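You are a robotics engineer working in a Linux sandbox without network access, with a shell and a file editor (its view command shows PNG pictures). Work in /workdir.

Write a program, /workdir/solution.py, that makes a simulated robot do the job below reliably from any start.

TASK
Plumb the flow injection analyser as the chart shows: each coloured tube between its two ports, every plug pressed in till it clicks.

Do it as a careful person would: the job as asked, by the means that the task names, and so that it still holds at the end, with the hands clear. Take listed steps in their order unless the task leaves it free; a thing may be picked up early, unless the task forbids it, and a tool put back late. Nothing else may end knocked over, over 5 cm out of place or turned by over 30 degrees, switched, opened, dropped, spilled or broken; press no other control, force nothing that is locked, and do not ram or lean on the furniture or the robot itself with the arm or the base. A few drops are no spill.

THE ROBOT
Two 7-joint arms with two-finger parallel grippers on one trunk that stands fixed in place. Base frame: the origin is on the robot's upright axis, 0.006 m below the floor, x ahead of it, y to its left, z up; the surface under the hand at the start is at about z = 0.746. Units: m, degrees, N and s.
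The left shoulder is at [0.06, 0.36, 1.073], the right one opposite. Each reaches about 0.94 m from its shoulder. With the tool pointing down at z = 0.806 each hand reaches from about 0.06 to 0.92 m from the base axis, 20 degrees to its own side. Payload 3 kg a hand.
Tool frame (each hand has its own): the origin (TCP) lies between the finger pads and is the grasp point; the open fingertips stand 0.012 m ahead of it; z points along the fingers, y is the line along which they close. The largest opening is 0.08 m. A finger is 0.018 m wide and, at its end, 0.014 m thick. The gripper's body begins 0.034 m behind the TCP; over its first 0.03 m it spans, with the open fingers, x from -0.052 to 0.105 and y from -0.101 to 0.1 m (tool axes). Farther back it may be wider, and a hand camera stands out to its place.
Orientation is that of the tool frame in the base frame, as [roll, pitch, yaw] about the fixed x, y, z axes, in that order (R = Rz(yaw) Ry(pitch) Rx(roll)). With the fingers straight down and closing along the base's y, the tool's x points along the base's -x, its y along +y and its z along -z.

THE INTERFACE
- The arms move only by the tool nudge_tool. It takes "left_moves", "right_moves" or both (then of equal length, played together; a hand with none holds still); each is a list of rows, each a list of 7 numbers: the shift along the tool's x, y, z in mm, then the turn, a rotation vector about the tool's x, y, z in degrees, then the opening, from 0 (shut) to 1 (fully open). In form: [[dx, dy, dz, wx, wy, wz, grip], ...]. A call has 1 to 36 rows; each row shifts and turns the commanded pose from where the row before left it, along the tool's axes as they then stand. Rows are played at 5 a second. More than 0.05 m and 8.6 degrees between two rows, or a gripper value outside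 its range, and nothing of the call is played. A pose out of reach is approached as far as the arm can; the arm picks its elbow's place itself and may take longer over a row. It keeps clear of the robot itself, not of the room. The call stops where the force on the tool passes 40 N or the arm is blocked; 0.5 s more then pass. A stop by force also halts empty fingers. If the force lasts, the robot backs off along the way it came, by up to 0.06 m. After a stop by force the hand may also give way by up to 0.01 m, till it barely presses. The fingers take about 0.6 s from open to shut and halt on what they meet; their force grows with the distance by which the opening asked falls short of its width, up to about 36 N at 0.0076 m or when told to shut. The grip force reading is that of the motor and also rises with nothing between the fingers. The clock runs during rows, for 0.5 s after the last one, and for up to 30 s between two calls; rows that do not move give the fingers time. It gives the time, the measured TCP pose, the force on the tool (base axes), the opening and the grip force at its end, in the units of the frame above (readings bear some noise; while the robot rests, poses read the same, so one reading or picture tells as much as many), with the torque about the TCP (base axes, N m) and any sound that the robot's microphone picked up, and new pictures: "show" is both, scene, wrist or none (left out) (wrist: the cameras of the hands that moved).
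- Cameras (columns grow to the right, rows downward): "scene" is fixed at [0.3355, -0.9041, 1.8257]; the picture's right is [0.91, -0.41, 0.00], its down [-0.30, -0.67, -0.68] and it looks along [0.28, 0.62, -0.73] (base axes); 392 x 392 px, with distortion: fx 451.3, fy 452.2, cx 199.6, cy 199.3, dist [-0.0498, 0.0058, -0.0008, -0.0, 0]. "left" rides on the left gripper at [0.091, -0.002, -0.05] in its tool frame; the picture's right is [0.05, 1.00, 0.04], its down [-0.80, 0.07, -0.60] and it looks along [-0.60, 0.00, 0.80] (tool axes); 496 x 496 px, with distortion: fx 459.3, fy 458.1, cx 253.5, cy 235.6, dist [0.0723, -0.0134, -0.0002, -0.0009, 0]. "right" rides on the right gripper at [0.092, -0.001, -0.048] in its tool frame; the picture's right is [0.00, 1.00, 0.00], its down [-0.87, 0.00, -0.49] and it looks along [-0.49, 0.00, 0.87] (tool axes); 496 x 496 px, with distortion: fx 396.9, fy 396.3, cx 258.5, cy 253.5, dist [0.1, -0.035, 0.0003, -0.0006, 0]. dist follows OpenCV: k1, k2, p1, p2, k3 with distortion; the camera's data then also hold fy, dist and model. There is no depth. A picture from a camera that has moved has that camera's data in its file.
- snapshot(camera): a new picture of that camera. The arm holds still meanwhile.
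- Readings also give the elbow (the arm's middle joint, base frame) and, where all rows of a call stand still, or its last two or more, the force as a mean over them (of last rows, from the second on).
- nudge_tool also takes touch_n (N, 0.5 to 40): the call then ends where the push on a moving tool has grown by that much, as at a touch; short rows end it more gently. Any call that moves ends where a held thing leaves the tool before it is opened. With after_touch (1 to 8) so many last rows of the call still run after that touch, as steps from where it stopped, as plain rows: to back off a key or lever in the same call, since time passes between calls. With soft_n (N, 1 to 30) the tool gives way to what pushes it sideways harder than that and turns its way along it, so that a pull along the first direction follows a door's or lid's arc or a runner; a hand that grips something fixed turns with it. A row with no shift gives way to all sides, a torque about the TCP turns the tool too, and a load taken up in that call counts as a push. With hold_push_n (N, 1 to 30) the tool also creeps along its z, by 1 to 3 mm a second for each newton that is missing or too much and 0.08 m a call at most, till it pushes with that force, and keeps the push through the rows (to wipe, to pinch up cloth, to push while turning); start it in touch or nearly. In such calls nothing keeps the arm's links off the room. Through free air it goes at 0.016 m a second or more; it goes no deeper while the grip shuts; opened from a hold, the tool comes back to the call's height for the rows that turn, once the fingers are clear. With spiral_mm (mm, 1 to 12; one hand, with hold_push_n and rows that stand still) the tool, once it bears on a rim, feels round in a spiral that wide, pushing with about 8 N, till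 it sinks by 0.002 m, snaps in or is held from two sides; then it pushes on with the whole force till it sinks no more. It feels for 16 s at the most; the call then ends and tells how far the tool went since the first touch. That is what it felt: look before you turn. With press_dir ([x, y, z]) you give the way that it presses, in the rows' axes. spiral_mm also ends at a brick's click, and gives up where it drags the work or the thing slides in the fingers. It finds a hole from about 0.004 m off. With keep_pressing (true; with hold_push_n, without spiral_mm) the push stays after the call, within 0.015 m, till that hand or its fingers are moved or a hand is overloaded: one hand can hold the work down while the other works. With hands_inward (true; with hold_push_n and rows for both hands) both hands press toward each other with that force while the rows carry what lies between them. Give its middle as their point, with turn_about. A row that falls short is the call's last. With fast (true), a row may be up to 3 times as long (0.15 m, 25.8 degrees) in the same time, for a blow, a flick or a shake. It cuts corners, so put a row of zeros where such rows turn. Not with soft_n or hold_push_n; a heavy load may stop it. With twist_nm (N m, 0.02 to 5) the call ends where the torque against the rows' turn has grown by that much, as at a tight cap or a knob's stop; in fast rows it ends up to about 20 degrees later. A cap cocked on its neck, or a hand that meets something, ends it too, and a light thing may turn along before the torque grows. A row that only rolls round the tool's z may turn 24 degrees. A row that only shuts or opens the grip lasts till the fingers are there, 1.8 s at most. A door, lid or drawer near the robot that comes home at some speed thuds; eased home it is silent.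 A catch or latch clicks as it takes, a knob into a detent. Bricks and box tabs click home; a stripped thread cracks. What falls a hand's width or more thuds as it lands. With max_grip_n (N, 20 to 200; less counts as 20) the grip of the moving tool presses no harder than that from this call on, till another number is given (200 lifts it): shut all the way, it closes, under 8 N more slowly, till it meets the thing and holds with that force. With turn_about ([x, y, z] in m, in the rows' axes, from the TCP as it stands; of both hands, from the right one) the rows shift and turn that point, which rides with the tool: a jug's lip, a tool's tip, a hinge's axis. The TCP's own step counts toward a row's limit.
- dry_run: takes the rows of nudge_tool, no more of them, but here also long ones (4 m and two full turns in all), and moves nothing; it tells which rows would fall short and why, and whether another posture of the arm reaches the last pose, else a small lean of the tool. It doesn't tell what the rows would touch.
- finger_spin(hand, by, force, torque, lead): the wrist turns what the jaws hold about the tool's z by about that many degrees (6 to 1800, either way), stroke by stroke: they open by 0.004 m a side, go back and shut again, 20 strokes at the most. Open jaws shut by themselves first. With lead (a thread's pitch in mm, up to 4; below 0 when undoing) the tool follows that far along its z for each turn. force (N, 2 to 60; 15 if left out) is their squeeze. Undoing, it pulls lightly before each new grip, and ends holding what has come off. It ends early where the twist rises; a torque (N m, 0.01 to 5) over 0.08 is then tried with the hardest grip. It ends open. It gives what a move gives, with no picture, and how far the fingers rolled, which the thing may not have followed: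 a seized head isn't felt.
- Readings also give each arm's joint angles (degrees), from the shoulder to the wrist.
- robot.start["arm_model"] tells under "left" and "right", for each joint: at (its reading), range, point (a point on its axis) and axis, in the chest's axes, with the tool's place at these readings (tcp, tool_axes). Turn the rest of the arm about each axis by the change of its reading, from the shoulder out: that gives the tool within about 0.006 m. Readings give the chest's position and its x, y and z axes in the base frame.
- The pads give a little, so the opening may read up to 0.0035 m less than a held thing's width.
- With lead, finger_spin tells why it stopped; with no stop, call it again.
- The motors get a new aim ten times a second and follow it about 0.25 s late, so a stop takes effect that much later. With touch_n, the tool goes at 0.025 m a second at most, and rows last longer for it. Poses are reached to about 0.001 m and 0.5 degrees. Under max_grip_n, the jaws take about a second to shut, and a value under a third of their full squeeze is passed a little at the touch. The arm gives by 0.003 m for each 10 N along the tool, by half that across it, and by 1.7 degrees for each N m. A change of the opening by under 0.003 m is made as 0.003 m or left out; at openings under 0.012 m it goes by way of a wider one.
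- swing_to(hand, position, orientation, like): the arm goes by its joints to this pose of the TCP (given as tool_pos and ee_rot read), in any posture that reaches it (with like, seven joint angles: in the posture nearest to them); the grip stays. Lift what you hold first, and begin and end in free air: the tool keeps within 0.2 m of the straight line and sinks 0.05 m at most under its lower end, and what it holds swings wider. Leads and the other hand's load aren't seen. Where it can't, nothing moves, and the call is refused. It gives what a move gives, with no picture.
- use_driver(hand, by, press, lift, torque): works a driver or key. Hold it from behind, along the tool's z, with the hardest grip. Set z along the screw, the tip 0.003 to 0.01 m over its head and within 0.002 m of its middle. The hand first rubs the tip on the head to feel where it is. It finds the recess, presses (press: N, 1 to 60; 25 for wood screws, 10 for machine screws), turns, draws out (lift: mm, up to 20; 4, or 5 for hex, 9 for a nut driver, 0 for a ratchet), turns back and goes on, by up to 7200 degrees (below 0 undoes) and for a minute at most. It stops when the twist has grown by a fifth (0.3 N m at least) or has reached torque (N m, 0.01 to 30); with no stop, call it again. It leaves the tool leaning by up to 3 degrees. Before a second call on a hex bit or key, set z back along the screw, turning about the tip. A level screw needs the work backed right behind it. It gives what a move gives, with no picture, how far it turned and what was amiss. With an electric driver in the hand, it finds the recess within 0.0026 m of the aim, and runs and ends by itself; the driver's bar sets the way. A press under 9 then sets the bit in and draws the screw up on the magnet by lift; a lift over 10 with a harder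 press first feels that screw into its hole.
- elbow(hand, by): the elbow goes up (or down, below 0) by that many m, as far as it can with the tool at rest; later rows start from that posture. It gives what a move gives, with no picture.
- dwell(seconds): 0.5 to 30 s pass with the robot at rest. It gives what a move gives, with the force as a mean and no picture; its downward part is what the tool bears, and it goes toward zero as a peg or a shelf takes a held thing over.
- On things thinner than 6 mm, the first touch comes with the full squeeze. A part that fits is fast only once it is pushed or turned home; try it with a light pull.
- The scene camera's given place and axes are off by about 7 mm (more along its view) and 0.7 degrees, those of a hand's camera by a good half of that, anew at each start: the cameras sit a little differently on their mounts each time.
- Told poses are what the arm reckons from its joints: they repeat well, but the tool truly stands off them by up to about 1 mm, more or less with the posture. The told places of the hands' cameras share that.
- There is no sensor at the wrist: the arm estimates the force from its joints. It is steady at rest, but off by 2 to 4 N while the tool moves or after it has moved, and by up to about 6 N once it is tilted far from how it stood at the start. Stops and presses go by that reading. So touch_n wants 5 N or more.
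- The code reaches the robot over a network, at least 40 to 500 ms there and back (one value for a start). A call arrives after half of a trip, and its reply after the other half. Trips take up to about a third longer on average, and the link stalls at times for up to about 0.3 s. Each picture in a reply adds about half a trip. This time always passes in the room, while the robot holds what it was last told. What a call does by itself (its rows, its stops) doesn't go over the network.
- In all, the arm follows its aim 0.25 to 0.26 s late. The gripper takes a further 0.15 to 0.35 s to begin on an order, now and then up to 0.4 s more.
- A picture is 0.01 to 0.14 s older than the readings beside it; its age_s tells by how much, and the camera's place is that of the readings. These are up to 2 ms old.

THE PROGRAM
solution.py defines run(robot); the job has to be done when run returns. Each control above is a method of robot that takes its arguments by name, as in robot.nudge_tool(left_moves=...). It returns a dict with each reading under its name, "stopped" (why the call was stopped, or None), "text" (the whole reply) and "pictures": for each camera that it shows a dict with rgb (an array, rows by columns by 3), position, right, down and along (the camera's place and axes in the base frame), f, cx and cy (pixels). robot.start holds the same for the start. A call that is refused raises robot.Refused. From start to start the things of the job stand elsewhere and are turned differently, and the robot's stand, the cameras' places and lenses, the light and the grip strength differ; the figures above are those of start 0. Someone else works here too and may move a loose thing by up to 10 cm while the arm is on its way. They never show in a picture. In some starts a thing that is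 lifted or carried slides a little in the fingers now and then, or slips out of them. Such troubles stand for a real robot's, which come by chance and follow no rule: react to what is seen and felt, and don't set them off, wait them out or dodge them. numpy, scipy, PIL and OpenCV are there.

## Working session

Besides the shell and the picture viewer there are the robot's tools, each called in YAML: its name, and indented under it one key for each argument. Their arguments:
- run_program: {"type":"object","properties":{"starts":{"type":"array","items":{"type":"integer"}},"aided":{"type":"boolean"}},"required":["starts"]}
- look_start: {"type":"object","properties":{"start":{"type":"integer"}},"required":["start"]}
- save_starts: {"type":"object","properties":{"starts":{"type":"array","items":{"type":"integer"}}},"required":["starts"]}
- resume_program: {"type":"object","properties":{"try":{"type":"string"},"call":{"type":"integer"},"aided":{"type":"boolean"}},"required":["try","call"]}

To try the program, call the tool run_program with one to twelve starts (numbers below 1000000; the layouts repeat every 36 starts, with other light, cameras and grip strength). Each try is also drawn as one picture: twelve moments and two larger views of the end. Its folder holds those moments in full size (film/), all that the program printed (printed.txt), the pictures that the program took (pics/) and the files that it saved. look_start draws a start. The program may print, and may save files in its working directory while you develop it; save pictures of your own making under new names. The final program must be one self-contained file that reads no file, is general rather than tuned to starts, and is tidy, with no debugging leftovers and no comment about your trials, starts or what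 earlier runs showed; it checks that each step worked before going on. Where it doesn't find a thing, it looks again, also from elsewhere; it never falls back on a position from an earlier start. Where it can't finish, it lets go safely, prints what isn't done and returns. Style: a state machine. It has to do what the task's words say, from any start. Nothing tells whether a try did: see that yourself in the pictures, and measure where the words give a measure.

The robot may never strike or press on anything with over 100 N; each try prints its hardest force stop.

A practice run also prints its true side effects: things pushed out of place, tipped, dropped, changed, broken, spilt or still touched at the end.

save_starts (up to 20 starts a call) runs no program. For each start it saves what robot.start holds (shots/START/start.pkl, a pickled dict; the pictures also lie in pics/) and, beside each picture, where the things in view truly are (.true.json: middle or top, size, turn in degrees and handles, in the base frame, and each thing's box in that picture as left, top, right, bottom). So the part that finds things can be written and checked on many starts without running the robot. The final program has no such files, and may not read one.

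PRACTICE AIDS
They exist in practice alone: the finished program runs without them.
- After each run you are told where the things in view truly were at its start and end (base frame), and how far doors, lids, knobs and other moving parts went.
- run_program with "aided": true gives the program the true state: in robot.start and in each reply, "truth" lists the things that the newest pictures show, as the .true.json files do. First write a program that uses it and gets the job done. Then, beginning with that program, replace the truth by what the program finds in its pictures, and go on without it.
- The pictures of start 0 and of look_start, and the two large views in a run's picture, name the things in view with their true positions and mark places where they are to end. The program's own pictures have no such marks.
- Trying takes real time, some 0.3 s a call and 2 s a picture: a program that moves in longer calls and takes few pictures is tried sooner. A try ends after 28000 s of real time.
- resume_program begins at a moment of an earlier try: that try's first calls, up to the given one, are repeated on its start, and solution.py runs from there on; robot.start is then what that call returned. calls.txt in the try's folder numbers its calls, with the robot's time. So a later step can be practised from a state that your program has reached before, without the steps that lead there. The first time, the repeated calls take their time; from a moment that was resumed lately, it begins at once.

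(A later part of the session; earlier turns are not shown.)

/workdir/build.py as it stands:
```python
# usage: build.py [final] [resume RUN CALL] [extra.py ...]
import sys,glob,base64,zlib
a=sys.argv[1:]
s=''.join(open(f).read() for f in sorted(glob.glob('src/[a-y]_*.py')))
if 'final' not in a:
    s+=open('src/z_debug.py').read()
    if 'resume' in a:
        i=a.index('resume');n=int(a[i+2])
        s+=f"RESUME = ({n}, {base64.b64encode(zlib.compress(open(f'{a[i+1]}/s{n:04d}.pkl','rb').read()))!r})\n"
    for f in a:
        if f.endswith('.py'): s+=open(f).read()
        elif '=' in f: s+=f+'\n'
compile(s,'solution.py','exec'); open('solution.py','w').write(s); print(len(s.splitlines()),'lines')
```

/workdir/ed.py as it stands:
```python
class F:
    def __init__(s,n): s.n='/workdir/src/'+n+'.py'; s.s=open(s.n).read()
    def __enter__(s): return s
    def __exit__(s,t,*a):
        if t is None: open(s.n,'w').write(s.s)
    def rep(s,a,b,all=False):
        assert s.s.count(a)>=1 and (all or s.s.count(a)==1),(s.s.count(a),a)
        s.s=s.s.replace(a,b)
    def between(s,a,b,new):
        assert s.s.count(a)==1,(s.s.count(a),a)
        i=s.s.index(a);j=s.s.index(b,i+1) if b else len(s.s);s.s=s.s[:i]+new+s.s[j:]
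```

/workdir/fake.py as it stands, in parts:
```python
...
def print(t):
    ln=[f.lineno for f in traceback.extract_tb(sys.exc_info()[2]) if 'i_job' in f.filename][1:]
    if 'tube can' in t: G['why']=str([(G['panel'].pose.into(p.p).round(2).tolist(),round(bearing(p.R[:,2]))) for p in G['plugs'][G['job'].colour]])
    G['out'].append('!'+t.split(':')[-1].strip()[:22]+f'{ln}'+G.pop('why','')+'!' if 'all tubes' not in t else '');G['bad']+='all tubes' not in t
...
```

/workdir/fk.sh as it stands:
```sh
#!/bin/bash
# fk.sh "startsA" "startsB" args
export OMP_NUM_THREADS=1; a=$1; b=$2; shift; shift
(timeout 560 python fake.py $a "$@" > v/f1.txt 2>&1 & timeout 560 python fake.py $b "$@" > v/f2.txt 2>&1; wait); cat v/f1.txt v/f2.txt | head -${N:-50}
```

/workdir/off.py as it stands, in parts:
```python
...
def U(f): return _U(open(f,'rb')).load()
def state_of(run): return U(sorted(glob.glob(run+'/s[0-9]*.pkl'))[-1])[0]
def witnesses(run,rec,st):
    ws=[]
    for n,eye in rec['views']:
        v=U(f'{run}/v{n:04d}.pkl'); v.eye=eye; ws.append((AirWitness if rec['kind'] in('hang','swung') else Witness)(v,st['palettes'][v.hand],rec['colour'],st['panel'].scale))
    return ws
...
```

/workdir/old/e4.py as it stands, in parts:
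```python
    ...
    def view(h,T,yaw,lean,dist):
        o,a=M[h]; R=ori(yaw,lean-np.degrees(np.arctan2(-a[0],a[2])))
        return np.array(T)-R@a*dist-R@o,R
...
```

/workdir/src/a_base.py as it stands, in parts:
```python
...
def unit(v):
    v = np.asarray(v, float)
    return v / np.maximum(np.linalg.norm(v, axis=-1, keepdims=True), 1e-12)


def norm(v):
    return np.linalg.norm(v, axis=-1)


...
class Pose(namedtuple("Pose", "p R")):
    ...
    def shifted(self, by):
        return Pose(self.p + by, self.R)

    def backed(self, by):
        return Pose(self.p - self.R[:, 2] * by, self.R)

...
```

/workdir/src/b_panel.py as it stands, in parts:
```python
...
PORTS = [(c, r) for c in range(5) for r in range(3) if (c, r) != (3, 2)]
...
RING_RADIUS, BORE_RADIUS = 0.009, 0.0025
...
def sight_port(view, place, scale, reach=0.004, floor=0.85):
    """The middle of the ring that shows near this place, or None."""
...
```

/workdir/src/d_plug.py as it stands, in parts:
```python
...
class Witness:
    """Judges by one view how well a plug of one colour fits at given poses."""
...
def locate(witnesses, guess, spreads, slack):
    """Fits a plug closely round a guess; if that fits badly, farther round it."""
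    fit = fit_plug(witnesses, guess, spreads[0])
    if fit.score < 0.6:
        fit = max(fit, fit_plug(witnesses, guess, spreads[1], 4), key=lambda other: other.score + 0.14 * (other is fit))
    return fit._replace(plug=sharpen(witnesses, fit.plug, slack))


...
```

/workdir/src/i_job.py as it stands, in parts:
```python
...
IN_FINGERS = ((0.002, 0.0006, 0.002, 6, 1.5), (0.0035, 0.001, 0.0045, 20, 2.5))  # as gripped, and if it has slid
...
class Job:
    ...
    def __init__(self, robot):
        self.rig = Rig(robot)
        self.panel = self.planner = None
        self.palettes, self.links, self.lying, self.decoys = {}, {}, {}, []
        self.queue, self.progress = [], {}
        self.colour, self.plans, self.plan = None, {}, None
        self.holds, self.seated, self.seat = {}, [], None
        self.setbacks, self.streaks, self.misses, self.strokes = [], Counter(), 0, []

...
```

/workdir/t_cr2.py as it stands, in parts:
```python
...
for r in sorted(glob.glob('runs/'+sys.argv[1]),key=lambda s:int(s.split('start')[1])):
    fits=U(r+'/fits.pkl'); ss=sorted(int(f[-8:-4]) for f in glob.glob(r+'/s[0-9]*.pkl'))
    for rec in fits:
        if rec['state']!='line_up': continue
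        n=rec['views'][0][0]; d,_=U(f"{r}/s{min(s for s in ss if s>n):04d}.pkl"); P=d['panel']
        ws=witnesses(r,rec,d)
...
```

View /workdir/v/a.png

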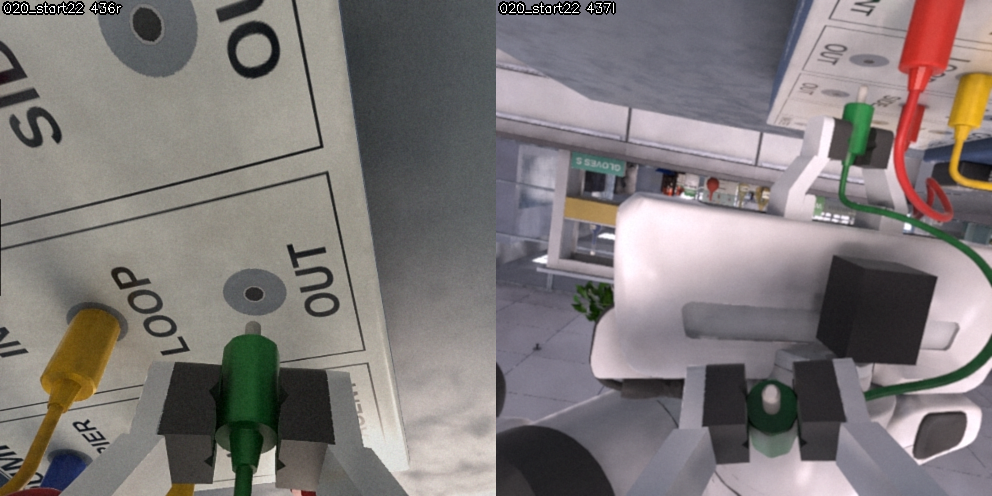

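```bash
cd /workdir && cat > t_an.py <<'EOF'
from off import *
def anc(view,panel,ports,reach,floor,perp):
    for port in ports:
        s=sight_port(view,panel.port(port),panel.scale,reach,floor)
        if s is not None:
            by=panel.port(port)-s; ray=unit(s-view.eye.p)
            if perp: by-=ray*(by@ray)
            view.eye=view.eye.shifted(by); return (1000*by).round(1),ports.index(port)
E=[]
for r in sorted(glob.glob('runs/'+sys.argv[1]),key=lambda s:int(s.split('start')[1])):
    fits=U(r+'/fits.pkl'); ss=sorted(int(f[-8:-4]) for f in glob.glob(r+'/s[0-9]*.pkl'))
    for rec in fits:
        if rec['state']!='line_up': continue
        n=rec['views'][0][0]; d,_=U(f"{r}/s{min(s for s in ss if s>n):04d}.pkl"); P=d['panel']; c=rec['colour']
        place=P.port(d['seat'].port); ports=sorted([p for p in PORTS if not any(p in s for s in d['progress'].values())],key=lambda p:norm(P.port(p)-place))
        V=[]
        for reach,floor,perp in ((.004,.85,0),(.009,.85,0),(.009,.85,1),(.009,.78,1)):
            vs=[U(f'{r}/v{k:04d}.pkl') for k,_ in rec['views']]
            a=[anc(v,P,ports,reach,floor,perp*i) for i,v in enumerate(vs)]; V.append((vs,a))
        if all([x and x[1] for x in a]==[x and x[1] for x in V[0][1]] for _,a in V): continue
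        tr=[t for v in vs for t in (v.truth or []) if t['name'].startswith(f'{c} l') and norm(t['centre']-rec['guess'].p)<.01]
        if not tr: continue
        out=[]
        for vs,a in V:
            f=locate([Witness(v,d['palettes'][v.hand],c,P.scale) for v in vs],rec['guess'],IN_FINGERS,.0003 if all(a) else .0007)
            out.append((1000*(f.plug.backed(-.0015).p-tr[0]['centre']))[:2].round(1))
        E.append(norm(out)); print(r[5:],n,c,*out,[a[1] and (norm(a[1][0]).round(1).item(),a[1][1]) for _,a in V])
print(np.mean(E,0),np.max(E,0))
EOF
python t_an.py '020*' > /tmp/a1 & python t_an.py '015*' > /tmp/a2; wait; cat /tmp/a1 /tmp/a2
```

```text
020_start0 416 green [-0.2  0.2] [-0.2  0.1] [-0.2  0. ] [-0.1  0.2] [(2.1, 1), (2.2, 1), (0.9, 1), (0.7, 0)]
020_start0 454 green [0.4 0.7] [0.4 0.7] [0.4 0.7] [0.  1.1] [None, None, None, (0.9, 5)]
020_start0 536 orange [-0.1 -0.4] [-0.1 -0.4] [-0.1 -0.6] [-0.1 -0.6] [(1.8, 1), (1.8, 1), (1.1, 1), (1.1, 0)]
020_start0 543 orange [-0.4  0.8] [-0.4  0.8] [-0.4  0.7] [-0.4  0.7] [(1.8, 1), (1.8, 1), (1.0, 1), (1.1, 0)]
020_start0 550 orange [-0.4  0.7] [-0.3  0.7] [-0.3  0.6] [-0.3  0.7] [(1.6, 1), (1.6, 1), (0.8, 1), (0.7, 0)]
020_start0 557 orange [-0.1  0.7] [-0.1  0.7] [-0.1  0.7] [-0.1  0.6] [(1.9, 1), (1.9, 1), (1.0, 1), (1.0, 0)]
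020_start0 564 orange [-0.5  1.3] [-0.4  1.3] [-0.5  1.3] [-0.5  1.2] [(1.7, 1), (1.7, 1), (1.1, 1), (1.1, 0)]
020_start0 571 orange [-0.7  0.2] [-0.6  0.2] [-0.5  0.2] [-0.7  0.2] [(2.0, 1), (2.0, 1), (1.1, 1), (1.2, 0)]
020_start0 578 orange [-0.3  0.7] [-0.3  0.6] [-0.3  0.6] [-0.3  0.5] [(1.7, 1), (1.7, 1), (1.1, 1), (1.1, 0)]
020_start0 594 orange [-0.2  0.4] [-0.2  0.5] [-0.2  0.4] [-0.2  0.3] [(1.6, 1), (1.6, 1), (0.8, 1), (0.9, 0)]
020_start1 441 green [-0.8 -1.3] [-0.9 -1.4] [-0.8 -1.4] [-0.9 -1.4] [(0.6, 3), (0.7, 3), (0.3, 3), (0.5, 0)]
020_start1 481 green [-0.7 -1.9] [-0.7 -1.9] [-0.7 -1.9] [-1.7 -1.1] [None, None, None, (1.5, 0)]
020_start1 488 green [-1.  -0.7] [-1.  -0.7] [-1.  -0.8] [-0.8 -1.1] [(1.5, 0), (1.5, 0), (1.3, 0), (1.3, 0)]
020_start1 621 orange [-1.1 -0.4] [-1.1 -0.4] [-1.1 -0.4] [-0.1 -1.2] [(1.5, 4), (1.5, 4), (1.5, 4), (0.1, 1)]
020_start2 708 purple [0.8 1.1] [0.8 1.1] [0.8 1. ] [0.6 1.5] [(1.6, 2), (1.6, 2), (0.7, 2), (0.4, 0)]
020_start3 458 green [-0.2  0.5] [-0.2  0.4] [-0.2  0.4] [0.  0.3] [None, None, None, (0.1, 0)]
020_start3 484 green [-0.2  0.3] [-0.2  0.3] [-0.2  0.3] [-0.2  0.3] [None, None, None, (0.3, 0)]
020_start3 605 orange [-0.4  0.1] [-0.4  0.1] [-0.4  0.1] [-0.5  0.2] [(0.8, 3), (0.8, 3), (0.6, 3), (0.5, 0)]
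020_start17 196 yellow [ 0.7 -1.4] [ 0.7 -1.4] [ 0.7 -1.2] [ 0.8 -1.6] [(1.9, 1), (1.9, 1), (0.8, 1), (1.0, 0)]
020_start17 352 red [-0.5 -0.8] [-0.5 -0.8] [-0.5 -0.9] [-0.5 -0.8] [(0.5, 1), (0.5, 1), (0.5, 1), (0.6, 0)]
020_start17 540 orange [ 0.3 -2.2] [ 0.3 -2.3] [ 0.3 -2.2] [ 0.4 -2.5] [(0.9, 1), (0.9, 1), (0.5, 1), (0.7, 0)]
020_start17 661 purple [ 0.2 -1.1] [ 0.2 -1.2] [ 0.2 -1.2] [ 0.2 -1.2] [(0.9, 1), (0.8, 0), (0.6, 0), (0.6, 0)]
020_start18 426 green [-0.2 -0. ] [-0.2 -0.1] [-0.2 -0.1] [-0.2 -0.1] [(0.8, 3), (0.4, 0), (0.3, 0), (0.3, 0)]
020_start18 470 green [ 0.1 -0.4] [ 0.1 -0.4] [ 0.1 -0.4] [ 0.5 -0.2] [(0.8, 0), (0.8, 0), (0.5, 0), (0.5, 0)]
020_start19 118 blue [-0.3  0.5] [-0.3  0.5] [-0.3  0.5] [-0.2  0.6] [(0.5, 1), (0.5, 1), (0.3, 1), (0.4, 0)]
020_start19 452 green [-0.3  1.2] [-0.2  1.2] [-0.2  1.2] [-0.3  1.2] [None, None, None, (0.3, 0)]
020_start19 468 green [-0.6  1.5] [-0.5  1.5] [-0.5  1.5] [-0.6  1.5] [None, None, None, (0.2, 0)]
020_start19 594 orange [0.6 0.2] [0.6 0.2] [0.4 0.4] [-0.2  1. ] [(1.3, 4), (1.3, 4), (0.6, 4), (0.4, 3)]
020_start20 85 blue [-0.7 -1.1] [-0.7 -1.1] [-0.7 -1.2] [-0.6 -1.2] [(1.3, 0), (1.3, 0), (0.8, 0), (0.8, 0)]
020_start20 227 yellow [-0.4  0.9] [-0.4  0.9] [-0.3  0.9] [-0.2  1.2] [(1.7, 1), (1.7, 1), (0.7, 1), (1.4, 0)]
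020_start20 468 green [0.2 0.1] [0.2 0.1] [0.2 0.1] [0.2 0. ] [None, None, None, (0.5, 0)]
020_start20 608 orange [0.2 0. ] [0.2 0. ] [0.1 0.1] [ 0.4 -0.2] [(0.8, 3), (0.8, 3), (0.3, 3), (0.8, 0)]
020_start21 109 blue [0.9 1. ] [1. 1.] [0.9 0.9] [1.1 1.1] [(1.9, 2), (1.9, 2), (1.2, 2), (1.8, 0)]
020_start21 425 green [-1.   0.9] [-1.   0.9] [-1.   0.9] [-0.6  0.7] [None, None, None, (1.0, 0)]
020_start21 440 green [ 0.  -0.3] [-0.2 -0.2] [-0.2 -0.2] [ 0.  -0.2] [None, None, None, (1.0, 0)]
020_start21 558 orange [-1.1  0.3] [-1.9  0.7] [-1.4  0.4] [-1.4  0.4] [None, (4.8, 3), (2.3, 3), (2.1, 0)]
020_start22 436 green [-0.1 -2.3] [ 0.5 -0.5] [ 0.5 -0.2] [ 0.5 -0.2] [None, (5.7, 0), (1.7, 0), (1.7, 0)]
020_start22 451 green [-0.9 -2.5] [-0.3 -0.6] [-0.2 -0.3] [-0.2 -0.3] [None, (5.6, 0), (1.7, 0), (1.7, 0)]
020_start22 467 green [-1.  -2.2] [-0.5 -0.6] [-0.5 -0.4] [-0.5 -0.4] [None, (5.5, 0), (1.6, 0), (1.6, 0)]
020_start22 605 orange [-0.2 -1.1] [ 0.  -0.5] [-0.1 -0.8] [-0.1 -0.8] [None, (4.0, 1), (1.5, 1), (1.5, 1)]
020_start23 471 green [-0.1 -0.1] [-0.1 -0.1] [-0.1 -0.1] [-0.1 -0.1] [(1.3, 1), (1.3, 1), (1.3, 1), (2.0, 0)]
020_start23 508 green [0.1 0.5] [0.2 0.5] [0.2 0.4] [-0.5  1. ] [(2.3, 6), (2.3, 6), (2.4, 6), (0.8, 0)]
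020_start23 681 orange [-0.9 -0.1] [-1.  -0.1] [-1.  -0.1] [-0.2 -0.7] [None, None, None, (2.1, 3)]
[1.0064 0.895  0.8575 0.9202] [2.6571 2.3195 2.2204 2.5318]
015_start4 534 orange [-0.5  1.6] [-1.1  0.6] [-0.9  0.8] [-0.9  0.8] [None, (4.9, 4), (1.7, 4), (1.7, 4)]
015_start5 75 blue [ 0.7 -0.8] [ 0.6 -0.8] [ 0.6 -0.8] [ 0.4 -0.5] [None, None, None, (0.3, 2)]
015_start5 579 orange [-0.5 -0.4] [-0.5 -0.4] [-0.6 -0.3] [-0.5 -0.7] [(0.3, 1), (0.3, 1), (0.3, 1), (0.8, 0)]
015_start7 300 red [-0.2 -0.5] [-0.2 -0.6] [-0.2 -0.5] [-0.2 -0.8] [(1.2, 1), (1.1, 1), (0.5, 1), (0.8, 0)]
015_start7 406 green [0.2 0.1] [0.2 0.1] [ 0.2 -0. ] [ 0.2 -0.2] [(2.2, 6), (2.3, 6), (0.6, 6), (0.8, 4)]
015_start7 443 green [-0.2 -0.3] [-0.2 -0.4] [-0.2 -0.4] [-0.6 -0.2] [None, None, None, (0.6, 0)]
015_start7 623 purple [-0.4  0.5] [-0.4  0.4] [-0.5  0.5] [-0.6  0.5] [(0.8, 1), (0.8, 1), (0.5, 1), (0.3, 0)]
015_start7 661 purple [0.4 0. ] [0.3 0.1] [ 0.5 -0. ] [ 0.9 -0.4] [(1.3, 2), (1.3, 2), (0.6, 2), (0.9, 0)]
015_start8 678 purple [0.5 0.3] [0.4 0.3] [0.5 0.3] [0.3 0.5] [(0.6, 2), (0.6, 2), (0.6, 2), (0.1, 0)]
015_start9 108 blue [-0.2 -0.8] [-0.1 -0.8] [-0.1 -0.8] [-0.1 -0.9] [(0.5, 1), (0.5, 1), (0.2, 1), (0.2, 0)]
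015_start9 559 orange [ 0.7 -1.8] [ 0.7 -1.7] [ 0.7 -1.7] [ 0.6 -1.5] [(1.0, 2), (1.0, 2), (0.7, 2), (0.6, 1)]
015_start10 212 yellow [-0.6 -0.5] [-0.6 -0.4] [-0.6 -0.5] [-0.9 -0.9] [(1.1, 2), (1.1, 2), (0.7, 2), (1.7, 0)]
015_start10 577 orange [-0.4  0.3] [-0.4  0.3] [-0.5  0.3] [-0.3  0.2] [(0.3, 4), (0.3, 4), (0.1, 4), (0.7, 0)]
015_start10 648 purple [-0.2  0.2] [-0.3  0.3] [-0.3  0.3] [-0.3  0.2] [None, None, None, (0.6, 0)]
015_start10 687 purple [-0.1 -0.4] [-0.1 -0.4] [-0.1 -0.4] [-0.1 -0.1] [None, None, None, (0.3, 0)]
015_start11 112 blue [ 0.5 -0.6] [ 0.5 -0.7] [ 0.5 -0.7] [ 0.3 -0.2] [None, None, None, (0.7, 4)]
015_start11 336 red [ 1.  -0.2] [ 1.  -0.3] [ 1.  -0.3] [ 0.7 -0.5] [(1.3, 0), (1.3, 0), (0.7, 0), (0.7, 0)]
015_start13 584 orange [-0.9  0.4] [-0.5  0.2] [-0.6  0.2] [-0.6  0.2] [(2.1, 3), (0.9, 1), (0.3, 1), (0.3, 1)]
015_start14 486 green [0.4 0.2] [0.4 0.2] [0.4 0.2] [-1.2  0.8] [None, None, None, (1.2, 0)]
015_start14 626 orange [ 0.6 -0.3] [-0.2  0.1] [-0.6  0.3] [-0.6  0.3] [None, (5.4, 4), (2.7, 4), (2.7, 4)]
015_start16 127 blue [-0.1 -1.1] [-0.2 -1.1] [-0.2 -1. ] [-0.1 -1.2] [(1.0, 4), (1.0, 4), (0.5, 4), (1.1, 3)]
015_start16 304 yellow [-0.7 -0.1] [-0.7 -0.2] [-0.8 -0.2] [-0.6 -0.1] [(0.9, 0), (1.0, 0), (0.5, 0), (0.5, 0)]
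015_start16 398 red [-0.1 -0.7] [-0.1 -0.7] [-0.1 -0.7] [-0.3 -0.2] [None, None, None, (1.0, 1)]
015_start16 435 red [ 0.3 -0.9] [ 0.3 -0.9] [ 0.2 -1. ] [ 0.  -0.6] [(1.2, 1), (1.2, 1), (0.6, 1), (0.6, 1)]
015_start16 765 purple [ 0.  -1.1] [ 0.1 -1.2] [ 0.1 -1.2] [ 0.  -0.9] [None, None, None, (0.5, 3)]
[0.7732 0.724  0.7651 0.7636] [1.9313 1.8385 1.8385 1.6155]
```

```bash
cd /workdir && cat > /tmp/e.py <<'EOF'
from ed import F
with F('b_panel') as f:
    f.rep("sighted = sight_port(view, panel.port(port), panel.scale)\n","sighted = sight_port(view, panel.port(port), panel.scale, RING_RADIUS)\n")
EOF
PYTHONPATH=. python /tmp/e.py; cat fs.sh; timeout 560 ./fs.sh "0" "3" cross=0.1 slip=0.02; python build.py; cp -r src old/src_023
```

```text
./fk.sh "$@" > /dev/null; for f in v/f1.txt v/f2.txt; do python - $f <<'P'
import sys,re
s=None
for l in open(sys.argv[1]):
    if 'sim' in l: s=l.split()[0]; d=re.findall(r"'dev': (\d+)",l); (int(d[0])>15 or 'badswing' in l) and print(l.strip())
    elif 'Error' in l or 'File' in l: print(l.rstrip())
    else:
        for m in re.finditer(r'(\S+ +\S+ +\S+ +)?![^!]*!',l):
            if 'has turned' not in m.group(0): print(s,l.split()[0],m.group(0)[:140])
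P
done | head -${N:-40}
2174 lines
```

run_program:
  starts: [40,41,42,43,44,45,46,47,48,49,50,52]
  aided: true

```text
start 40: the program ran to its end; ended at 1256 s after 855 calls; force stops 0; side effects: none; picture: runs/023_start40/film.png
truly, at the start (base frame, m): blue tube middle [0.731, -0.354, 0.734]; blue luer plug middle [0.802, -0.339, 0.738], turned -97.0 degrees; blue luer plug middle [0.795, -0.387, 0.738], turned -97.0 degrees; yellow tube middle [0.523, -0.269, 0.734]; yellow luer plug middle [0.584, -0.231, 0.738], turned -78.0 degrees; yellow luer plug middle [0.594, -0.278, 0.738], turned -78.0 degrees; red tube middle [0.66, 0.154, 0.734]; red luer plug middle [0.724, 0.185, 0.738], turned -84.0 degrees; red luer plug middle [0.729, 0.137, 0.738], turned -84.0 degrees; green tube middle [0.549, 0.215, 0.734]; green luer plug middle [0.618, 0.198, 0.738], turned -123.0 degrees; green luer plug middle [0.592, 0.158, 0.738], turned -124.0 degrees; orange tube middle [0.687, -0.498, 0.734]; orange luer plug middle [0.73, -0.441, 0.738], turned -57.0 degrees; orange luer plug middle [0.756, -0.481, 0.738], turned -57.0 degrees; purple tube middle [0.68, 0.293, 0.735]
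truly, at the end (base frame, m): blue tube middle [0.784, 0.008, 0.825]; blue luer plug middle [0.764, 0.024, 0.783], turned 89.0 degrees; blue luer plug middle [0.769, -0.04, 0.783], turned 115.0 degrees; yellow tube middle [0.752, -0.021, 0.825]; yellow luer plug middle [0.718, 0.021, 0.783], turned 36.0 degrees; yellow luer plug middle [0.723, -0.044, 0.783], turned -84.0 degrees; red tube middle [0.725, -0.036, 0.819]; red luer plug middle [0.727, -0.108, 0.783], turned 148.0 degrees; red luer plug middle [0.672, 0.017, 0.784], turned 25.0 degrees; green tube middle [0.745, -0.053, 0.822]; green luer plug middle [0.773, -0.105, 0.783], turned 133.0 degrees; green luer plug middle [0.676, -0.047, 0.783], turned 64.0 degrees; orange tube middle [0.738, -0.122, 0.837]; orange luer plug middle [0.681, -0.111, 0.783], turned -25.0 degrees; orange luer plug middle [0.778, -0.17, 0.783], turned -106.0 degrees; purple tube middle [0.763, -0.188, 0.817]
all tubes are plumbed (1 setbacks)

start 41: the program ran to its end; ended at 1330 s after 827 calls; force stops 0; side effects: none; picture: runs/023_start41/film.png
truly, at the start (base frame, m): blue tube middle [0.739, -0.31, 0.74]; blue luer plug middle [0.807, -0.286, 0.744], turned -91.0 degrees; blue luer plug middle [0.806, -0.335, 0.744], turned -91.0 degrees; yellow tube middle [0.617, -0.392, 0.74]; yellow luer plug middle [0.657, -0.333, 0.744], turned -54.0 degrees; yellow luer plug middle [0.686, -0.372, 0.744], turned -54.0 degrees; red tube middle [0.709, 0.177, 0.74]; red luer plug middle [0.749, 0.22, 0.744], turned -83.0 degrees; red luer plug middle [0.754, 0.172, 0.744], turned -83.0 degrees; green tube middle [0.62, 0.178, 0.74]; green luer plug middle [0.682, 0.214, 0.744], turned -80.0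 degrees; green luer plug middle [0.69, 0.166, 0.744], turned -80.0 degrees; orange tube middle [0.647, -0.499, 0.74]; orange luer plug middle [0.703, -0.455, 0.744], turned -72.0 degrees; orange luer plug middle [0.718, -0.501, 0.744], turned -72.0 degrees; purple tube middle [0.709, 0.307, 0.74]
truly, at the end (base frame, m): blue tube middle [0.79, -0.015, 0.821]; blue luer plug middle [0.74, -0.037, 0.789], turned 144.0 degrees; blue luer plug middle [0.768, 0.022, 0.789], turned 58.0 degrees; yellow tube middle [0.721, 0.035, 0.829]; yellow luer plug middle [0.725, 0.041, 0.789], turned 135.0 degrees; yellow luer plug middle [0.698, -0.017, 0.79], turned 51.0 degrees; red tube middle [0.681, -0.016, 0.82]; red luer plug middle [0.683, 0.061, 0.789], turned 151.0 degrees; red luer plug middle [0.67, -0.076, 0.789], turned -78.0 degrees; green tube middle [0.713, -0.035, 0.825]; green luer plug middle [0.712, -0.096, 0.79], turned 136.0 degrees; green luer plug middle [0.656, 0.002, 0.789], turned 16.0 degrees; orange tube middle [0.68, -0.09, 0.83]; orange luer plug middle [0.628, -0.056, 0.79], turned -67.0 degrees; orange luer plug middle [0.684, -0.155, 0.79], turned 164.0 degrees; purple tube middle [0.679, -0.162, 0.832]
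all tubes are plumbed (0 setbacks)

start 42: the program ran to its end; ended at 1624 s after 984 calls; force stops 0; side effects: none; picture: runs/023_start42/film.png
truly, at the start (base frame, m): blue tube middle [0.804, -0.195, 0.735]; blue luer plug middle [0.876, -0.193, 0.739], turned -108.0 degrees; blue luer plug middle [0.862, -0.239, 0.739], turned -108.0 degrees; yellow tube middle [0.553, -0.236, 0.735]; yellow luer plug middle [0.622, -0.218, 0.739], turned -95.0 degrees; yellow luer plug middle [0.618, -0.266, 0.739], turned -95.0 degrees; red tube middle [0.681, 0.261, 0.735]; red luer plug middle [0.743, 0.299, 0.739], turned -78.0 degrees; red luer plug middle [0.752, 0.252, 0.739], turned -78.0 degrees; green tube middle [0.464, 0.268, 0.735]; green luer plug middle [0.532, 0.293, 0.739], turned -90.0 degrees; green luer plug middle [0.533, 0.245, 0.739], turned -90.0 degrees; orange tube middle [0.555, -0.35, 0.735]; orange luer plug middle [0.621, -0.321, 0.739], turned -86.0 degrees; orange luer plug middle [0.624, -0.369, 0.739], turned -86.0 degrees; purple tube middle [0.666, 0.342, 0.735]
truly, at the end (base frame, m): blue tube middle [0.724, 0.095, 0.815]; blue luer plug middle [0.681, 0.074, 0.787], turned -90.0 degrees; blue luer plug middle [0.713, 0.133, 0.786], turned 47.0 degrees; yellow tube middle [0.684, 0.118, 0.822]; yellow luer plug middle [0.639, 0.096, 0.787], turned 114.0 degrees; yellow luer plug middle [0.67, 0.156, 0.787], turned 139.0 degrees; red tube middle [0.64, 0.106, 0.818]; red luer plug middle [0.607, 0.037, 0.787], turned -98.0 degrees; red luer plug middle [0.628, 0.178, 0.786], turned 27.0 degrees; green tube middle [0.652, 0.077, 0.82]; green luer plug middle [0.649, 0.014, 0.786], turned 132.0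 degrees; green luer plug middle [0.596, 0.119, 0.786], turned 9.0 degrees; orange tube middle [0.568, -0.011, 0.834]; orange luer plug middle [0.564, 0.059, 0.787], turned 43.0 degrees; orange luer plug middle [0.618, -0.045, 0.787], turned 31.0 degrees; purple tube middle [0.616, -0.061, 0.815]
all tubes are plumbed (1 setbacks)

start 43: the program ran to its end; ended at 1511 s after 810 calls; force stops 0; side effects: none; picture: runs/023_start43/film.png
truly, at the start (base frame, m): blue tube middle [0.685, -0.273, 0.746]; blue luer plug middle [0.741, -0.289, 0.75], turned -105.0 degrees; blue luer plug middle [0.729, -0.335, 0.75], turned -105.0 degrees; yellow tube middle [0.586, -0.238, 0.746]; yellow luer plug middle [0.656, -0.221, 0.75], turned -96.0 degrees; yellow luer plug middle [0.651, -0.269, 0.75], turned -96.0 degrees; red tube middle [0.74, 0.288, 0.746]; red luer plug middle [0.807, 0.315, 0.75], turned -88.0 degrees; red luer plug middle [0.809, 0.267, 0.75], turned -88.0 degrees; green tube middle [0.592, 0.281, 0.752]; green luer plug middle [0.661, 0.299, 0.75], turned -96.0 degrees; green luer plug middle [0.656, 0.252, 0.75], turned -96.0 degrees; orange tube middle [0.575, -0.322, 0.746]; orange luer plug middle [0.647, -0.322, 0.75], turned -110.0 degrees; orange luer plug middle [0.63, -0.367, 0.75], turned -110.0 degrees; purple tube middle [0.743, 0.363, 0.746]
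truly, at the end (base frame, m): blue tube middle [0.712, 0.113, 0.847]; blue luer plug middle [0.694, 0.091, 0.797], turned 105.0 degrees; blue luer plug middle [0.672, 0.155, 0.797], turned 41.0 degrees; yellow tube middle [0.629, 0.079, 0.821]; yellow luer plug middle [0.627, 0.139, 0.796], turned 35.0 degrees; yellow luer plug middle [0.649, 0.076, 0.796], turned 34.0 degrees; red tube middle [0.646, 0.085, 0.835]; red luer plug middle [0.582, 0.124, 0.797], turned -101.0 degrees; red luer plug middle [0.67, 0.012, 0.796], turned 152.0 degrees; green tube middle [0.673, 0.068, 0.839]; green luer plug middle [0.716, 0.028, 0.796], turned 145.0 degrees; green luer plug middle [0.603, 0.06, 0.796], turned 84.0 degrees; orange tube middle [0.676, -0.052, 0.828]; orange luer plug middle [0.625, -0.004, 0.797], turned 90.0 degrees; orange luer plug middle [0.738, -0.036, 0.797], turned 32.0 degrees; purple tube middle [0.751, -0.051, 0.828]
all tubes are plumbed (0 setbacks)

start 44: the program ran to its end; ended at 1537 s after 874 calls; force stops 0; side effects: none; picture: runs/023_start44/film.png
truly, at the start (base frame, m): blue tube middle [0.76, -0.332, 0.75]; blue luer plug middle [0.8, -0.272, 0.753], turned -53.0 degrees; blue luer plug middle [0.829, -0.31, 0.753], turned -53.0 degrees; yellow tube middle [0.608, -0.252, 0.75]; yellow luer plug middle [0.678, -0.239, 0.753], turned -100.0 degrees; yellow luer plug middle [0.67, -0.287, 0.753], turned -100.0 degrees; red tube middle [0.744, 0.261, 0.75]; red luer plug middle [0.789, 0.317, 0.753], turned -59.0 degrees; red luer plug middle [0.814, 0.275, 0.753], turned -59.0 degrees; green tube middle [0.467, 0.181, 0.75]; green luer plug middle [0.531, 0.214, 0.753], turned -83.0 degrees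; green luer plug middle [0.537, 0.166, 0.753], turned -83.0 degrees; orange tube middle [0.544, -0.344, 0.75]; orange luer plug middle [0.597, -0.297, 0.753], turned -69.0 degrees; orange luer plug middle [0.615, -0.342, 0.753], turned -69.0 degrees; purple tube middle [0.609, 0.447, 0.75]
truly, at the end (base frame, m): blue tube middle [0.789, 0.104, 0.822]; blue luer plug middle [0.759, 0.073, 0.798], turned -95.0 degrees; blue luer plug middle [0.76, 0.138, 0.799], turned 45.0 degrees; yellow tube middle [0.749, 0.105, 0.835]; yellow luer plug middle [0.713, 0.074, 0.799], turned 152.0 degrees; yellow luer plug middle [0.714, 0.139, 0.799], turned 44.0 degrees; red tube middle [0.716, 0.082, 0.833]; red luer plug middle [0.712, 0.009, 0.8], turned 153.0 degrees; red luer plug middle [0.668, 0.139, 0.799], turned 21.0 degrees; green tube middle [0.718, 0.051, 0.844]; green luer plug middle [0.667, 0.074, 0.799], turned 143.0 degrees; green luer plug middle [0.758, 0.008, 0.799], turned -143.0 degrees; orange tube middle [0.704, -0.038, 0.826]; orange luer plug middle [0.757, -0.057, 0.799], turned 79.0 degrees; orange luer plug middle [0.665, 0.01, 0.799], turned -161.0 degrees; purple tube middle [0.75, -0.066, 0.846]
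all tubes are plumbed (0 setbacks)

start 45: the program ran to its end; ended at 1444 s after 896 calls; force stops 0; side effects: none; picture: runs/023_start45/film.png
truly, at the start (base frame, m): blue tube middle [0.767, -0.235, 0.747]; blue luer plug middle [0.839, -0.231, 0.751], turned -106.0 degrees; blue luer plug middle [0.826, -0.277, 0.751], turned -106.0 degrees; yellow tube middle [0.522, -0.213, 0.747]; yellow luer plug middle [0.588, -0.239, 0.751], turned -131.0 degrees; yellow luer plug middle [0.556, -0.275, 0.751], turned -131.0 degrees; red tube middle [0.715, 0.225, 0.747]; red luer plug middle [0.784, 0.247, 0.751], turned -92.0 degrees; red luer plug middle [0.782, 0.199, 0.751], turned -92.0 degrees; green tube middle [0.637, 0.282, 0.747]; green luer plug middle [0.704, 0.303, 0.751], turned -91.0 degrees; green luer plug middle [0.703, 0.271, 0.751], turned -77.0 degrees; orange tube middle [0.509, -0.376, 0.747]; orange luer plug middle [0.556, -0.323, 0.751], turned -61.0 degrees; orange luer plug middle [0.579, -0.365, 0.751], turned -61.0 degrees; purple tube middle [0.74, 0.369, 0.747]
truly, at the end (base frame, m): blue tube middle [0.782, 0.081, 0.823]; blue luer plug middle [0.747, 0.055, 0.797], turned -132.0 degrees; blue luer plug middle [0.757, 0.12, 0.797], turned 43.0 degrees; yellow tube middle [0.741, 0.09, 0.824]; yellow luer plug middle [0.701, 0.062, 0.797], turned 163.0 degrees; yellow luer plug middle [0.711, 0.128, 0.798], turned 35.0 degrees; red tube middle [0.658, 0.059, 0.82]; red luer plug middle [0.664, 0.135, 0.797], turned 80.0 degrees; red luer plug middle [0.69, -0.003, 0.797], turned 72.0 degrees; green tube middle [0.72, 0.051, 0.83]; green luer plug middle [0.737, -0.01, 0.797], turned 152.0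 degrees; green luer plug middle [0.654, 0.07, 0.797], turned 65.0 degrees; orange tube middle [0.676, -0.04, 0.843]; orange luer plug middle [0.644, 0.005, 0.797], turned -19.0 degrees; orange luer plug middle [0.727, -0.075, 0.797], turned 121.0 degrees; purple tube middle [0.72, -0.084, 0.845]
all tubes are plumbed (2 setbacks)

start 46: the program ran to its end; ended at 1368 s after 898 calls; force stops 0; side effects: none; picture: runs/023_start46/film.png
truly, at the start (base frame, m): blue tube middle [0.753, -0.252, 0.749]; blue luer plug middle [0.825, -0.255, 0.753], turned -112.0 degrees; blue luer plug middle [0.808, -0.299, 0.753], turned -112.0 degrees; yellow tube middle [0.526, -0.174, 0.749]; yellow luer plug middle [0.582, -0.128, 0.753], turned -70.0 degrees; yellow luer plug middle [0.599, -0.173, 0.753], turned -70.0 degrees; red tube middle [0.653, 0.242, 0.749]; red luer plug middle [0.722, 0.265, 0.753], turned -91.0 degrees; red luer plug middle [0.721, 0.217, 0.753], turned -91.0 degrees; green tube middle [0.497, 0.168, 0.749]; green luer plug middle [0.568, 0.155, 0.753], turned -120.0 degrees; green luer plug middle [0.544, 0.114, 0.753], turned -120.0 degrees; orange tube middle [0.635, -0.294, 0.749]; orange luer plug middle [0.694, -0.252, 0.753], turned -74.0 degrees; orange luer plug middle [0.707, -0.299, 0.753], turned -74.0 degrees; purple tube middle [0.731, 0.34, 0.749]
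truly, at the end (base frame, m): blue tube middle [0.802, 0.091, 0.829]; blue luer plug middle [0.772, 0.056, 0.801], turned 145.0 degrees; blue luer plug middle [0.759, 0.124, 0.801], turned 40.0 degrees; yellow tube middle [0.715, 0.067, 0.814]; yellow luer plug middle [0.71, 0.114, 0.802], turned 56.0 degrees; yellow luer plug middle [0.724, 0.046, 0.802], turned 92.0 degrees; red tube middle [0.722, 0.05, 0.824]; red luer plug middle [0.737, -0.022, 0.801], turned 148.0 degrees; red luer plug middle [0.662, 0.104, 0.801], turned 0.0 degrees; green tube middle [0.747, 0.037, 0.834]; green luer plug middle [0.786, -0.012, 0.801], turned 84.0 degrees; green luer plug middle [0.675, 0.036, 0.801], turned 98.0 degrees; orange tube middle [0.749, -0.046, 0.84]; orange luer plug middle [0.689, -0.032, 0.801], turned 110.0 degrees; orange luer plug middle [0.8, -0.08, 0.801], turned 165.0 degrees; purple tube middle [0.781, -0.105, 0.85]
all tubes are plumbed (2 setbacks)

start 47: the program ran to its end; ended at 1521 s after 904 calls; force stops 0; side effects: none; picture: runs/023_start47/film.png
truly, at the start (base frame, m): blue tube middle [0.683, -0.412, 0.752]; blue luer plug middle [0.747, -0.381, 0.756], turned -84.0 degrees; blue luer plug middle [0.752, -0.429, 0.756], turned -84.0 degrees; yellow tube middle [0.503, -0.307, 0.752]; yellow luer plug middle [0.572, -0.288, 0.756], turned -94.0 degrees; yellow luer plug middle [0.568, -0.336, 0.756], turned -94.0 degrees; red tube middle [0.743, 0.096, 0.752]; red luer plug middle [0.803, 0.134, 0.756], turned -77.0 degrees; red luer plug middle [0.814, 0.088, 0.756], turned -77.0 degrees; green tube middle [0.546, 0.173, 0.752]; green luer plug middle [0.615, 0.191, 0.756], turned -95.0 degrees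; green luer plug middle [0.611, 0.143, 0.756], turned -95.0 degrees; orange tube middle [0.66, -0.494, 0.752]; orange luer plug middle [0.727, -0.469, 0.756], turned -89.0 degrees; orange luer plug middle [0.728, -0.517, 0.756], turned -89.0 degrees; purple tube middle [0.815, 0.141, 0.752]
truly, at the end (base frame, m): blue tube middle [0.653, -0.008, 0.856]; blue luer plug middle [0.658, -0.03, 0.802], turned 49.0 degrees; blue luer plug middle [0.623, 0.025, 0.801], turned -151.0 degrees; yellow tube middle [0.593, -0.067, 0.825]; yellow luer plug middle [0.584, 0.0, 0.802], turned 41.0 degrees; yellow luer plug middle [0.618, -0.055, 0.801], turned 32.0 degrees; red tube middle [0.577, -0.092, 0.824]; red luer plug middle [0.653, -0.11, 0.802], turned -2.0 degrees; red luer plug middle [0.545, -0.025, 0.803], turned 137.0 degrees; green tube middle [0.643, -0.053, 0.838]; green luer plug middle [0.692, -0.085, 0.802], turned 151.0 degrees; green luer plug middle [0.579, -0.08, 0.802], turned 72.0 degrees; orange tube middle [0.666, -0.111, 0.844]; orange luer plug middle [0.614, -0.134, 0.802], turned 7.0 degrees; orange luer plug middle [0.727, -0.139, 0.801], turned 176.0 degrees; purple tube middle [0.745, -0.159, 0.828]
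all tubes are plumbed (0 setbacks)

start 48: the program ran to its end; ended at 1363 s after 888 calls; force stops 0; side effects: none; picture: runs/023_start48/film.png
truly, at the start (base frame, m): blue tube middle [0.823, -0.266, 0.748]; blue luer plug middle [0.872, -0.213, 0.751], turned -62.0 degrees; blue luer plug middle [0.894, -0.255, 0.751], turned -62.0 degrees; yellow tube middle [0.493, -0.157, 0.748]; yellow luer plug middle [0.549, -0.112, 0.751], turned -71.0 degrees; yellow luer plug middle [0.565, -0.157, 0.751], turned -71.0 degrees; red tube middle [0.628, 0.29, 0.748]; red luer plug middle [0.699, 0.302, 0.751], turned -100.0 degrees; red luer plug middle [0.691, 0.254, 0.751], turned -100.0 degrees; green tube middle [0.439, 0.235, 0.748]; green luer plug middle [0.508, 0.254, 0.751], turned -94.0 degrees; green luer plug middle [0.504, 0.207, 0.751], turned -94.0 degrees; orange tube middle [0.524, -0.364, 0.748]; orange luer plug middle [0.586, -0.329, 0.751], turned -80.0 degrees; orange luer plug middle [0.594, -0.376, 0.751], turned -80.0 degrees; purple tube middle [0.769, 0.273, 0.748]
truly, at the end (base frame, m): blue tube middle [0.793, 0.116, 0.821]; blue luer plug middle [0.763, 0.085, 0.798], turned -123.0 degrees; blue luer plug middle [0.761, 0.15, 0.798], turned -6.0 degrees; yellow tube middle [0.751, 0.113, 0.832]; yellow luer plug middle [0.717, 0.083, 0.797], turned 158.0 degrees; yellow luer plug middle [0.714, 0.149, 0.797], turned 38.0 degrees; red tube middle [0.719, 0.091, 0.83]; red luer plug middle [0.719, 0.017, 0.797], turned 147.0 degrees; red luer plug middle [0.667, 0.147, 0.797], turned 19.0 degrees; green tube middle [0.713, 0.042, 0.831]; green luer plug middle [0.766, 0.019, 0.797], turned -54.0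 degrees; green luer plug middle [0.67, 0.081, 0.797], turned 70.0 degrees; orange tube middle [0.726, -0.003, 0.837]; orange luer plug middle [0.672, 0.015, 0.797], turned 108.0 degrees; orange luer plug middle [0.768, -0.047, 0.798], turned 160.0 degrees; purple tube middle [0.774, -0.069, 0.833]
all tubes are plumbed (1 setbacks)

start 49: the program ran to its end; ended at 1393 s after 915 calls; force stops 0; side effects: none; picture: runs/023_start49/film.png
truly, at the start (base frame, m): blue tube middle [0.741, -0.323, 0.749]; blue luer plug middle [0.807, -0.291, 0.753], turned -84.0 degrees; blue luer plug middle [0.812, -0.339, 0.753], turned -84.0 degrees; yellow tube middle [0.528, -0.282, 0.749]; yellow luer plug middle [0.6, -0.285, 0.753], turned -112.0 degrees; yellow luer plug middle [0.582, -0.329, 0.753], turned -112.0 degrees; red tube middle [0.675, 0.249, 0.749]; red luer plug middle [0.748, 0.249, 0.753], turned -109.0 degrees; red luer plug middle [0.732, 0.204, 0.753], turned -110.0 degrees; green tube middle [0.589, 0.182, 0.749]; green luer plug middle [0.65, 0.22, 0.753], turned -77.0 degrees; green luer plug middle [0.662, 0.176, 0.753], turned -76.0 degrees; orange tube middle [0.656, -0.339, 0.749]; orange luer plug middle [0.726, -0.32, 0.753], turned -94.0 degrees; orange luer plug middle [0.722, -0.368, 0.753], turned -94.0 degrees; purple tube middle [0.77, 0.327, 0.749]
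truly, at the end (base frame, m): blue tube middle [0.815, 0.061, 0.827]; blue luer plug middle [0.782, 0.028, 0.801], turned -125.0 degrees; blue luer plug middle [0.784, 0.097, 0.801], turned 43.0 degrees; yellow tube middle [0.769, 0.061, 0.838]; yellow luer plug middle [0.733, 0.029, 0.802], turned 166.0 degrees; yellow luer plug middle [0.735, 0.098, 0.802], turned 38.0 degrees; red tube middle [0.714, 0.033, 0.816]; red luer plug middle [0.732, -0.04, 0.802], turned -160.0 degrees; red luer plug middle [0.686, 0.099, 0.801], turned -116.0 degrees; green tube middle [0.736, 0.004, 0.847]; green luer plug middle [0.684, 0.03, 0.801], turned 146.0 degrees; green luer plug middle [0.781, -0.041, 0.802], turned -152.0 degrees; orange tube middle [0.748, -0.055, 0.841]; orange luer plug middle [0.779, -0.11, 0.801], turned 160.0 degrees; orange luer plug middle [0.682, -0.039, 0.801], turned 2.0 degrees; purple tube middle [0.756, -0.127, 0.815]
all tubes are plumbed (1 setbacks)

start 50: the program ran to its end; ended at 1304 s after 900 calls; force stops 0; side effects: none; picture: runs/023_start50/film.png
truly, at the start (base frame, m): blue tube middle [0.705, -0.342, 0.739]; blue luer plug middle [0.778, -0.341, 0.743], turned -109.0 degrees; blue luer plug middle [0.762, -0.386, 0.743], turned -109.0 degrees; yellow tube middle [0.559, -0.312, 0.739]; yellow luer plug middle [0.626, -0.286, 0.743], turned -88.0 degrees; yellow luer plug middle [0.628, -0.334, 0.743], turned -88.0 degrees; red tube middle [0.75, 0.178, 0.739]; red luer plug middle [0.822, 0.178, 0.743], turned -109.0 degrees; red luer plug middle [0.806, 0.133, 0.743], turned -109.0 degrees; green tube middle [0.481, 0.154, 0.739]; green luer plug middle [0.548, 0.181, 0.743], turned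 -87.0 degrees; green luer plug middle [0.55, 0.133, 0.743], turned -87.0 degrees; orange tube middle [0.711, -0.485, 0.739]; orange luer plug middle [0.775, -0.453, 0.743], turned -84.0 degrees; orange luer plug middle [0.781, -0.501, 0.743], turned -84.0 degrees; purple tube middle [0.63, 0.353, 0.739]
truly, at the end (base frame, m): blue tube middle [0.631, 0.01, 0.813]; blue luer plug middle [0.636, 0.071, 0.792], turned 32.0 degrees; blue luer plug middle [0.65, 0.004, 0.791], turned 29.0 degrees; yellow tube middle [0.586, 0.0, 0.826]; yellow luer plug middle [0.589, 0.061, 0.792], turned 32.0 degrees; yellow luer plug middle [0.602, -0.006, 0.791], turned 37.0 degrees; red tube middle [0.571, -0.018, 0.821]; red luer plug middle [0.541, 0.051, 0.79], turned 107.0 degrees; red luer plug middle [0.616, -0.073, 0.79], turned 71.0 degrees; green tube middle [0.627, -0.015, 0.825]; green luer plug middle [0.664, -0.063, 0.791], turned 123.0 degrees; green luer plug middle [0.555, -0.016, 0.791], turned 40.0 degrees; orange tube middle [0.622, -0.089, 0.842]; orange luer plug middle [0.568, -0.083, 0.791], turned 10.0 degrees; orange luer plug middle [0.678, -0.13, 0.79], turned 159.0 degrees; purple tube middle [0.68, -0.144, 0.837]
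all tubes are plumbed (1 setbacks)

start 52: the program ran to its end; ended at 1583 s after 1032 calls; force stops 0; side effects: none; picture: runs/023_start52/film.png
truly, at the start (base frame, m): blue tube middle [0.784, -0.143, 0.733]; blue luer plug middle [0.836, -0.094, 0.737], turned -66.0 degrees; blue luer plug middle [0.856, -0.137, 0.737], turned -66.0 degrees; yellow tube middle [0.646, -0.234, 0.733]; yellow luer plug middle [0.69, -0.178, 0.737], turned -58.0 degrees; yellow luer plug middle [0.716, -0.218, 0.737], turned -58.0 degrees; red tube middle [0.838, 0.255, 0.733]; red luer plug middle [0.907, 0.234, 0.737], turned -126.0 degrees; red luer plug middle [0.878, 0.195, 0.737], turned -126.0 degrees; green tube middle [0.603, 0.358, 0.735]; green luer plug middle [0.674, 0.347, 0.737], turned -118.0 degrees; green luer plug middle [0.652, 0.307, 0.737], turned -118.0 degrees; orange tube middle [0.65, -0.31, 0.733]; orange luer plug middle [0.722, -0.305, 0.737], turned -105.0 degrees; orange luer plug middle [0.709, -0.351, 0.737], turned -105.0 degrees; purple tube middle [0.777, 0.514, 0.733]
truly, at the end (base frame, m): blue tube middle [0.735, 0.132, 0.797]; blue luer plug middle [0.742, 0.18, 0.784], turned 52.0 degrees; blue luer plug middle [0.715, 0.12, 0.783], turned 24.0 degrees; yellow tube middle [0.702, 0.157, 0.794]; yellow luer plug middle [0.672, 0.139, 0.783], turned -70.0 degrees; yellow luer plug middle [0.699, 0.199, 0.783], turned -34.0 degrees; red tube middle [0.646, 0.14, 0.815]; red luer plug middle [0.645, 0.079, 0.783], turned 88.0 degrees; red luer plug middle [0.656, 0.218, 0.784], turned 130.0 degrees; green tube middle [0.688, 0.122, 0.816]; green luer plug middle [0.688, 0.06, 0.784], turned 138.0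 degrees; green luer plug middle [0.629, 0.158, 0.784], turned 37.0 degrees; orange tube middle [0.609, 0.027, 0.824]; orange luer plug middle [0.602, 0.097, 0.783], turned 42.0 degrees; orange luer plug middle [0.662, -0.001, 0.783], turned 34.0 degrees; purple tube middle [0.641, -0.022, 0.834]
all tubes are plumbed (0 setbacks)
```

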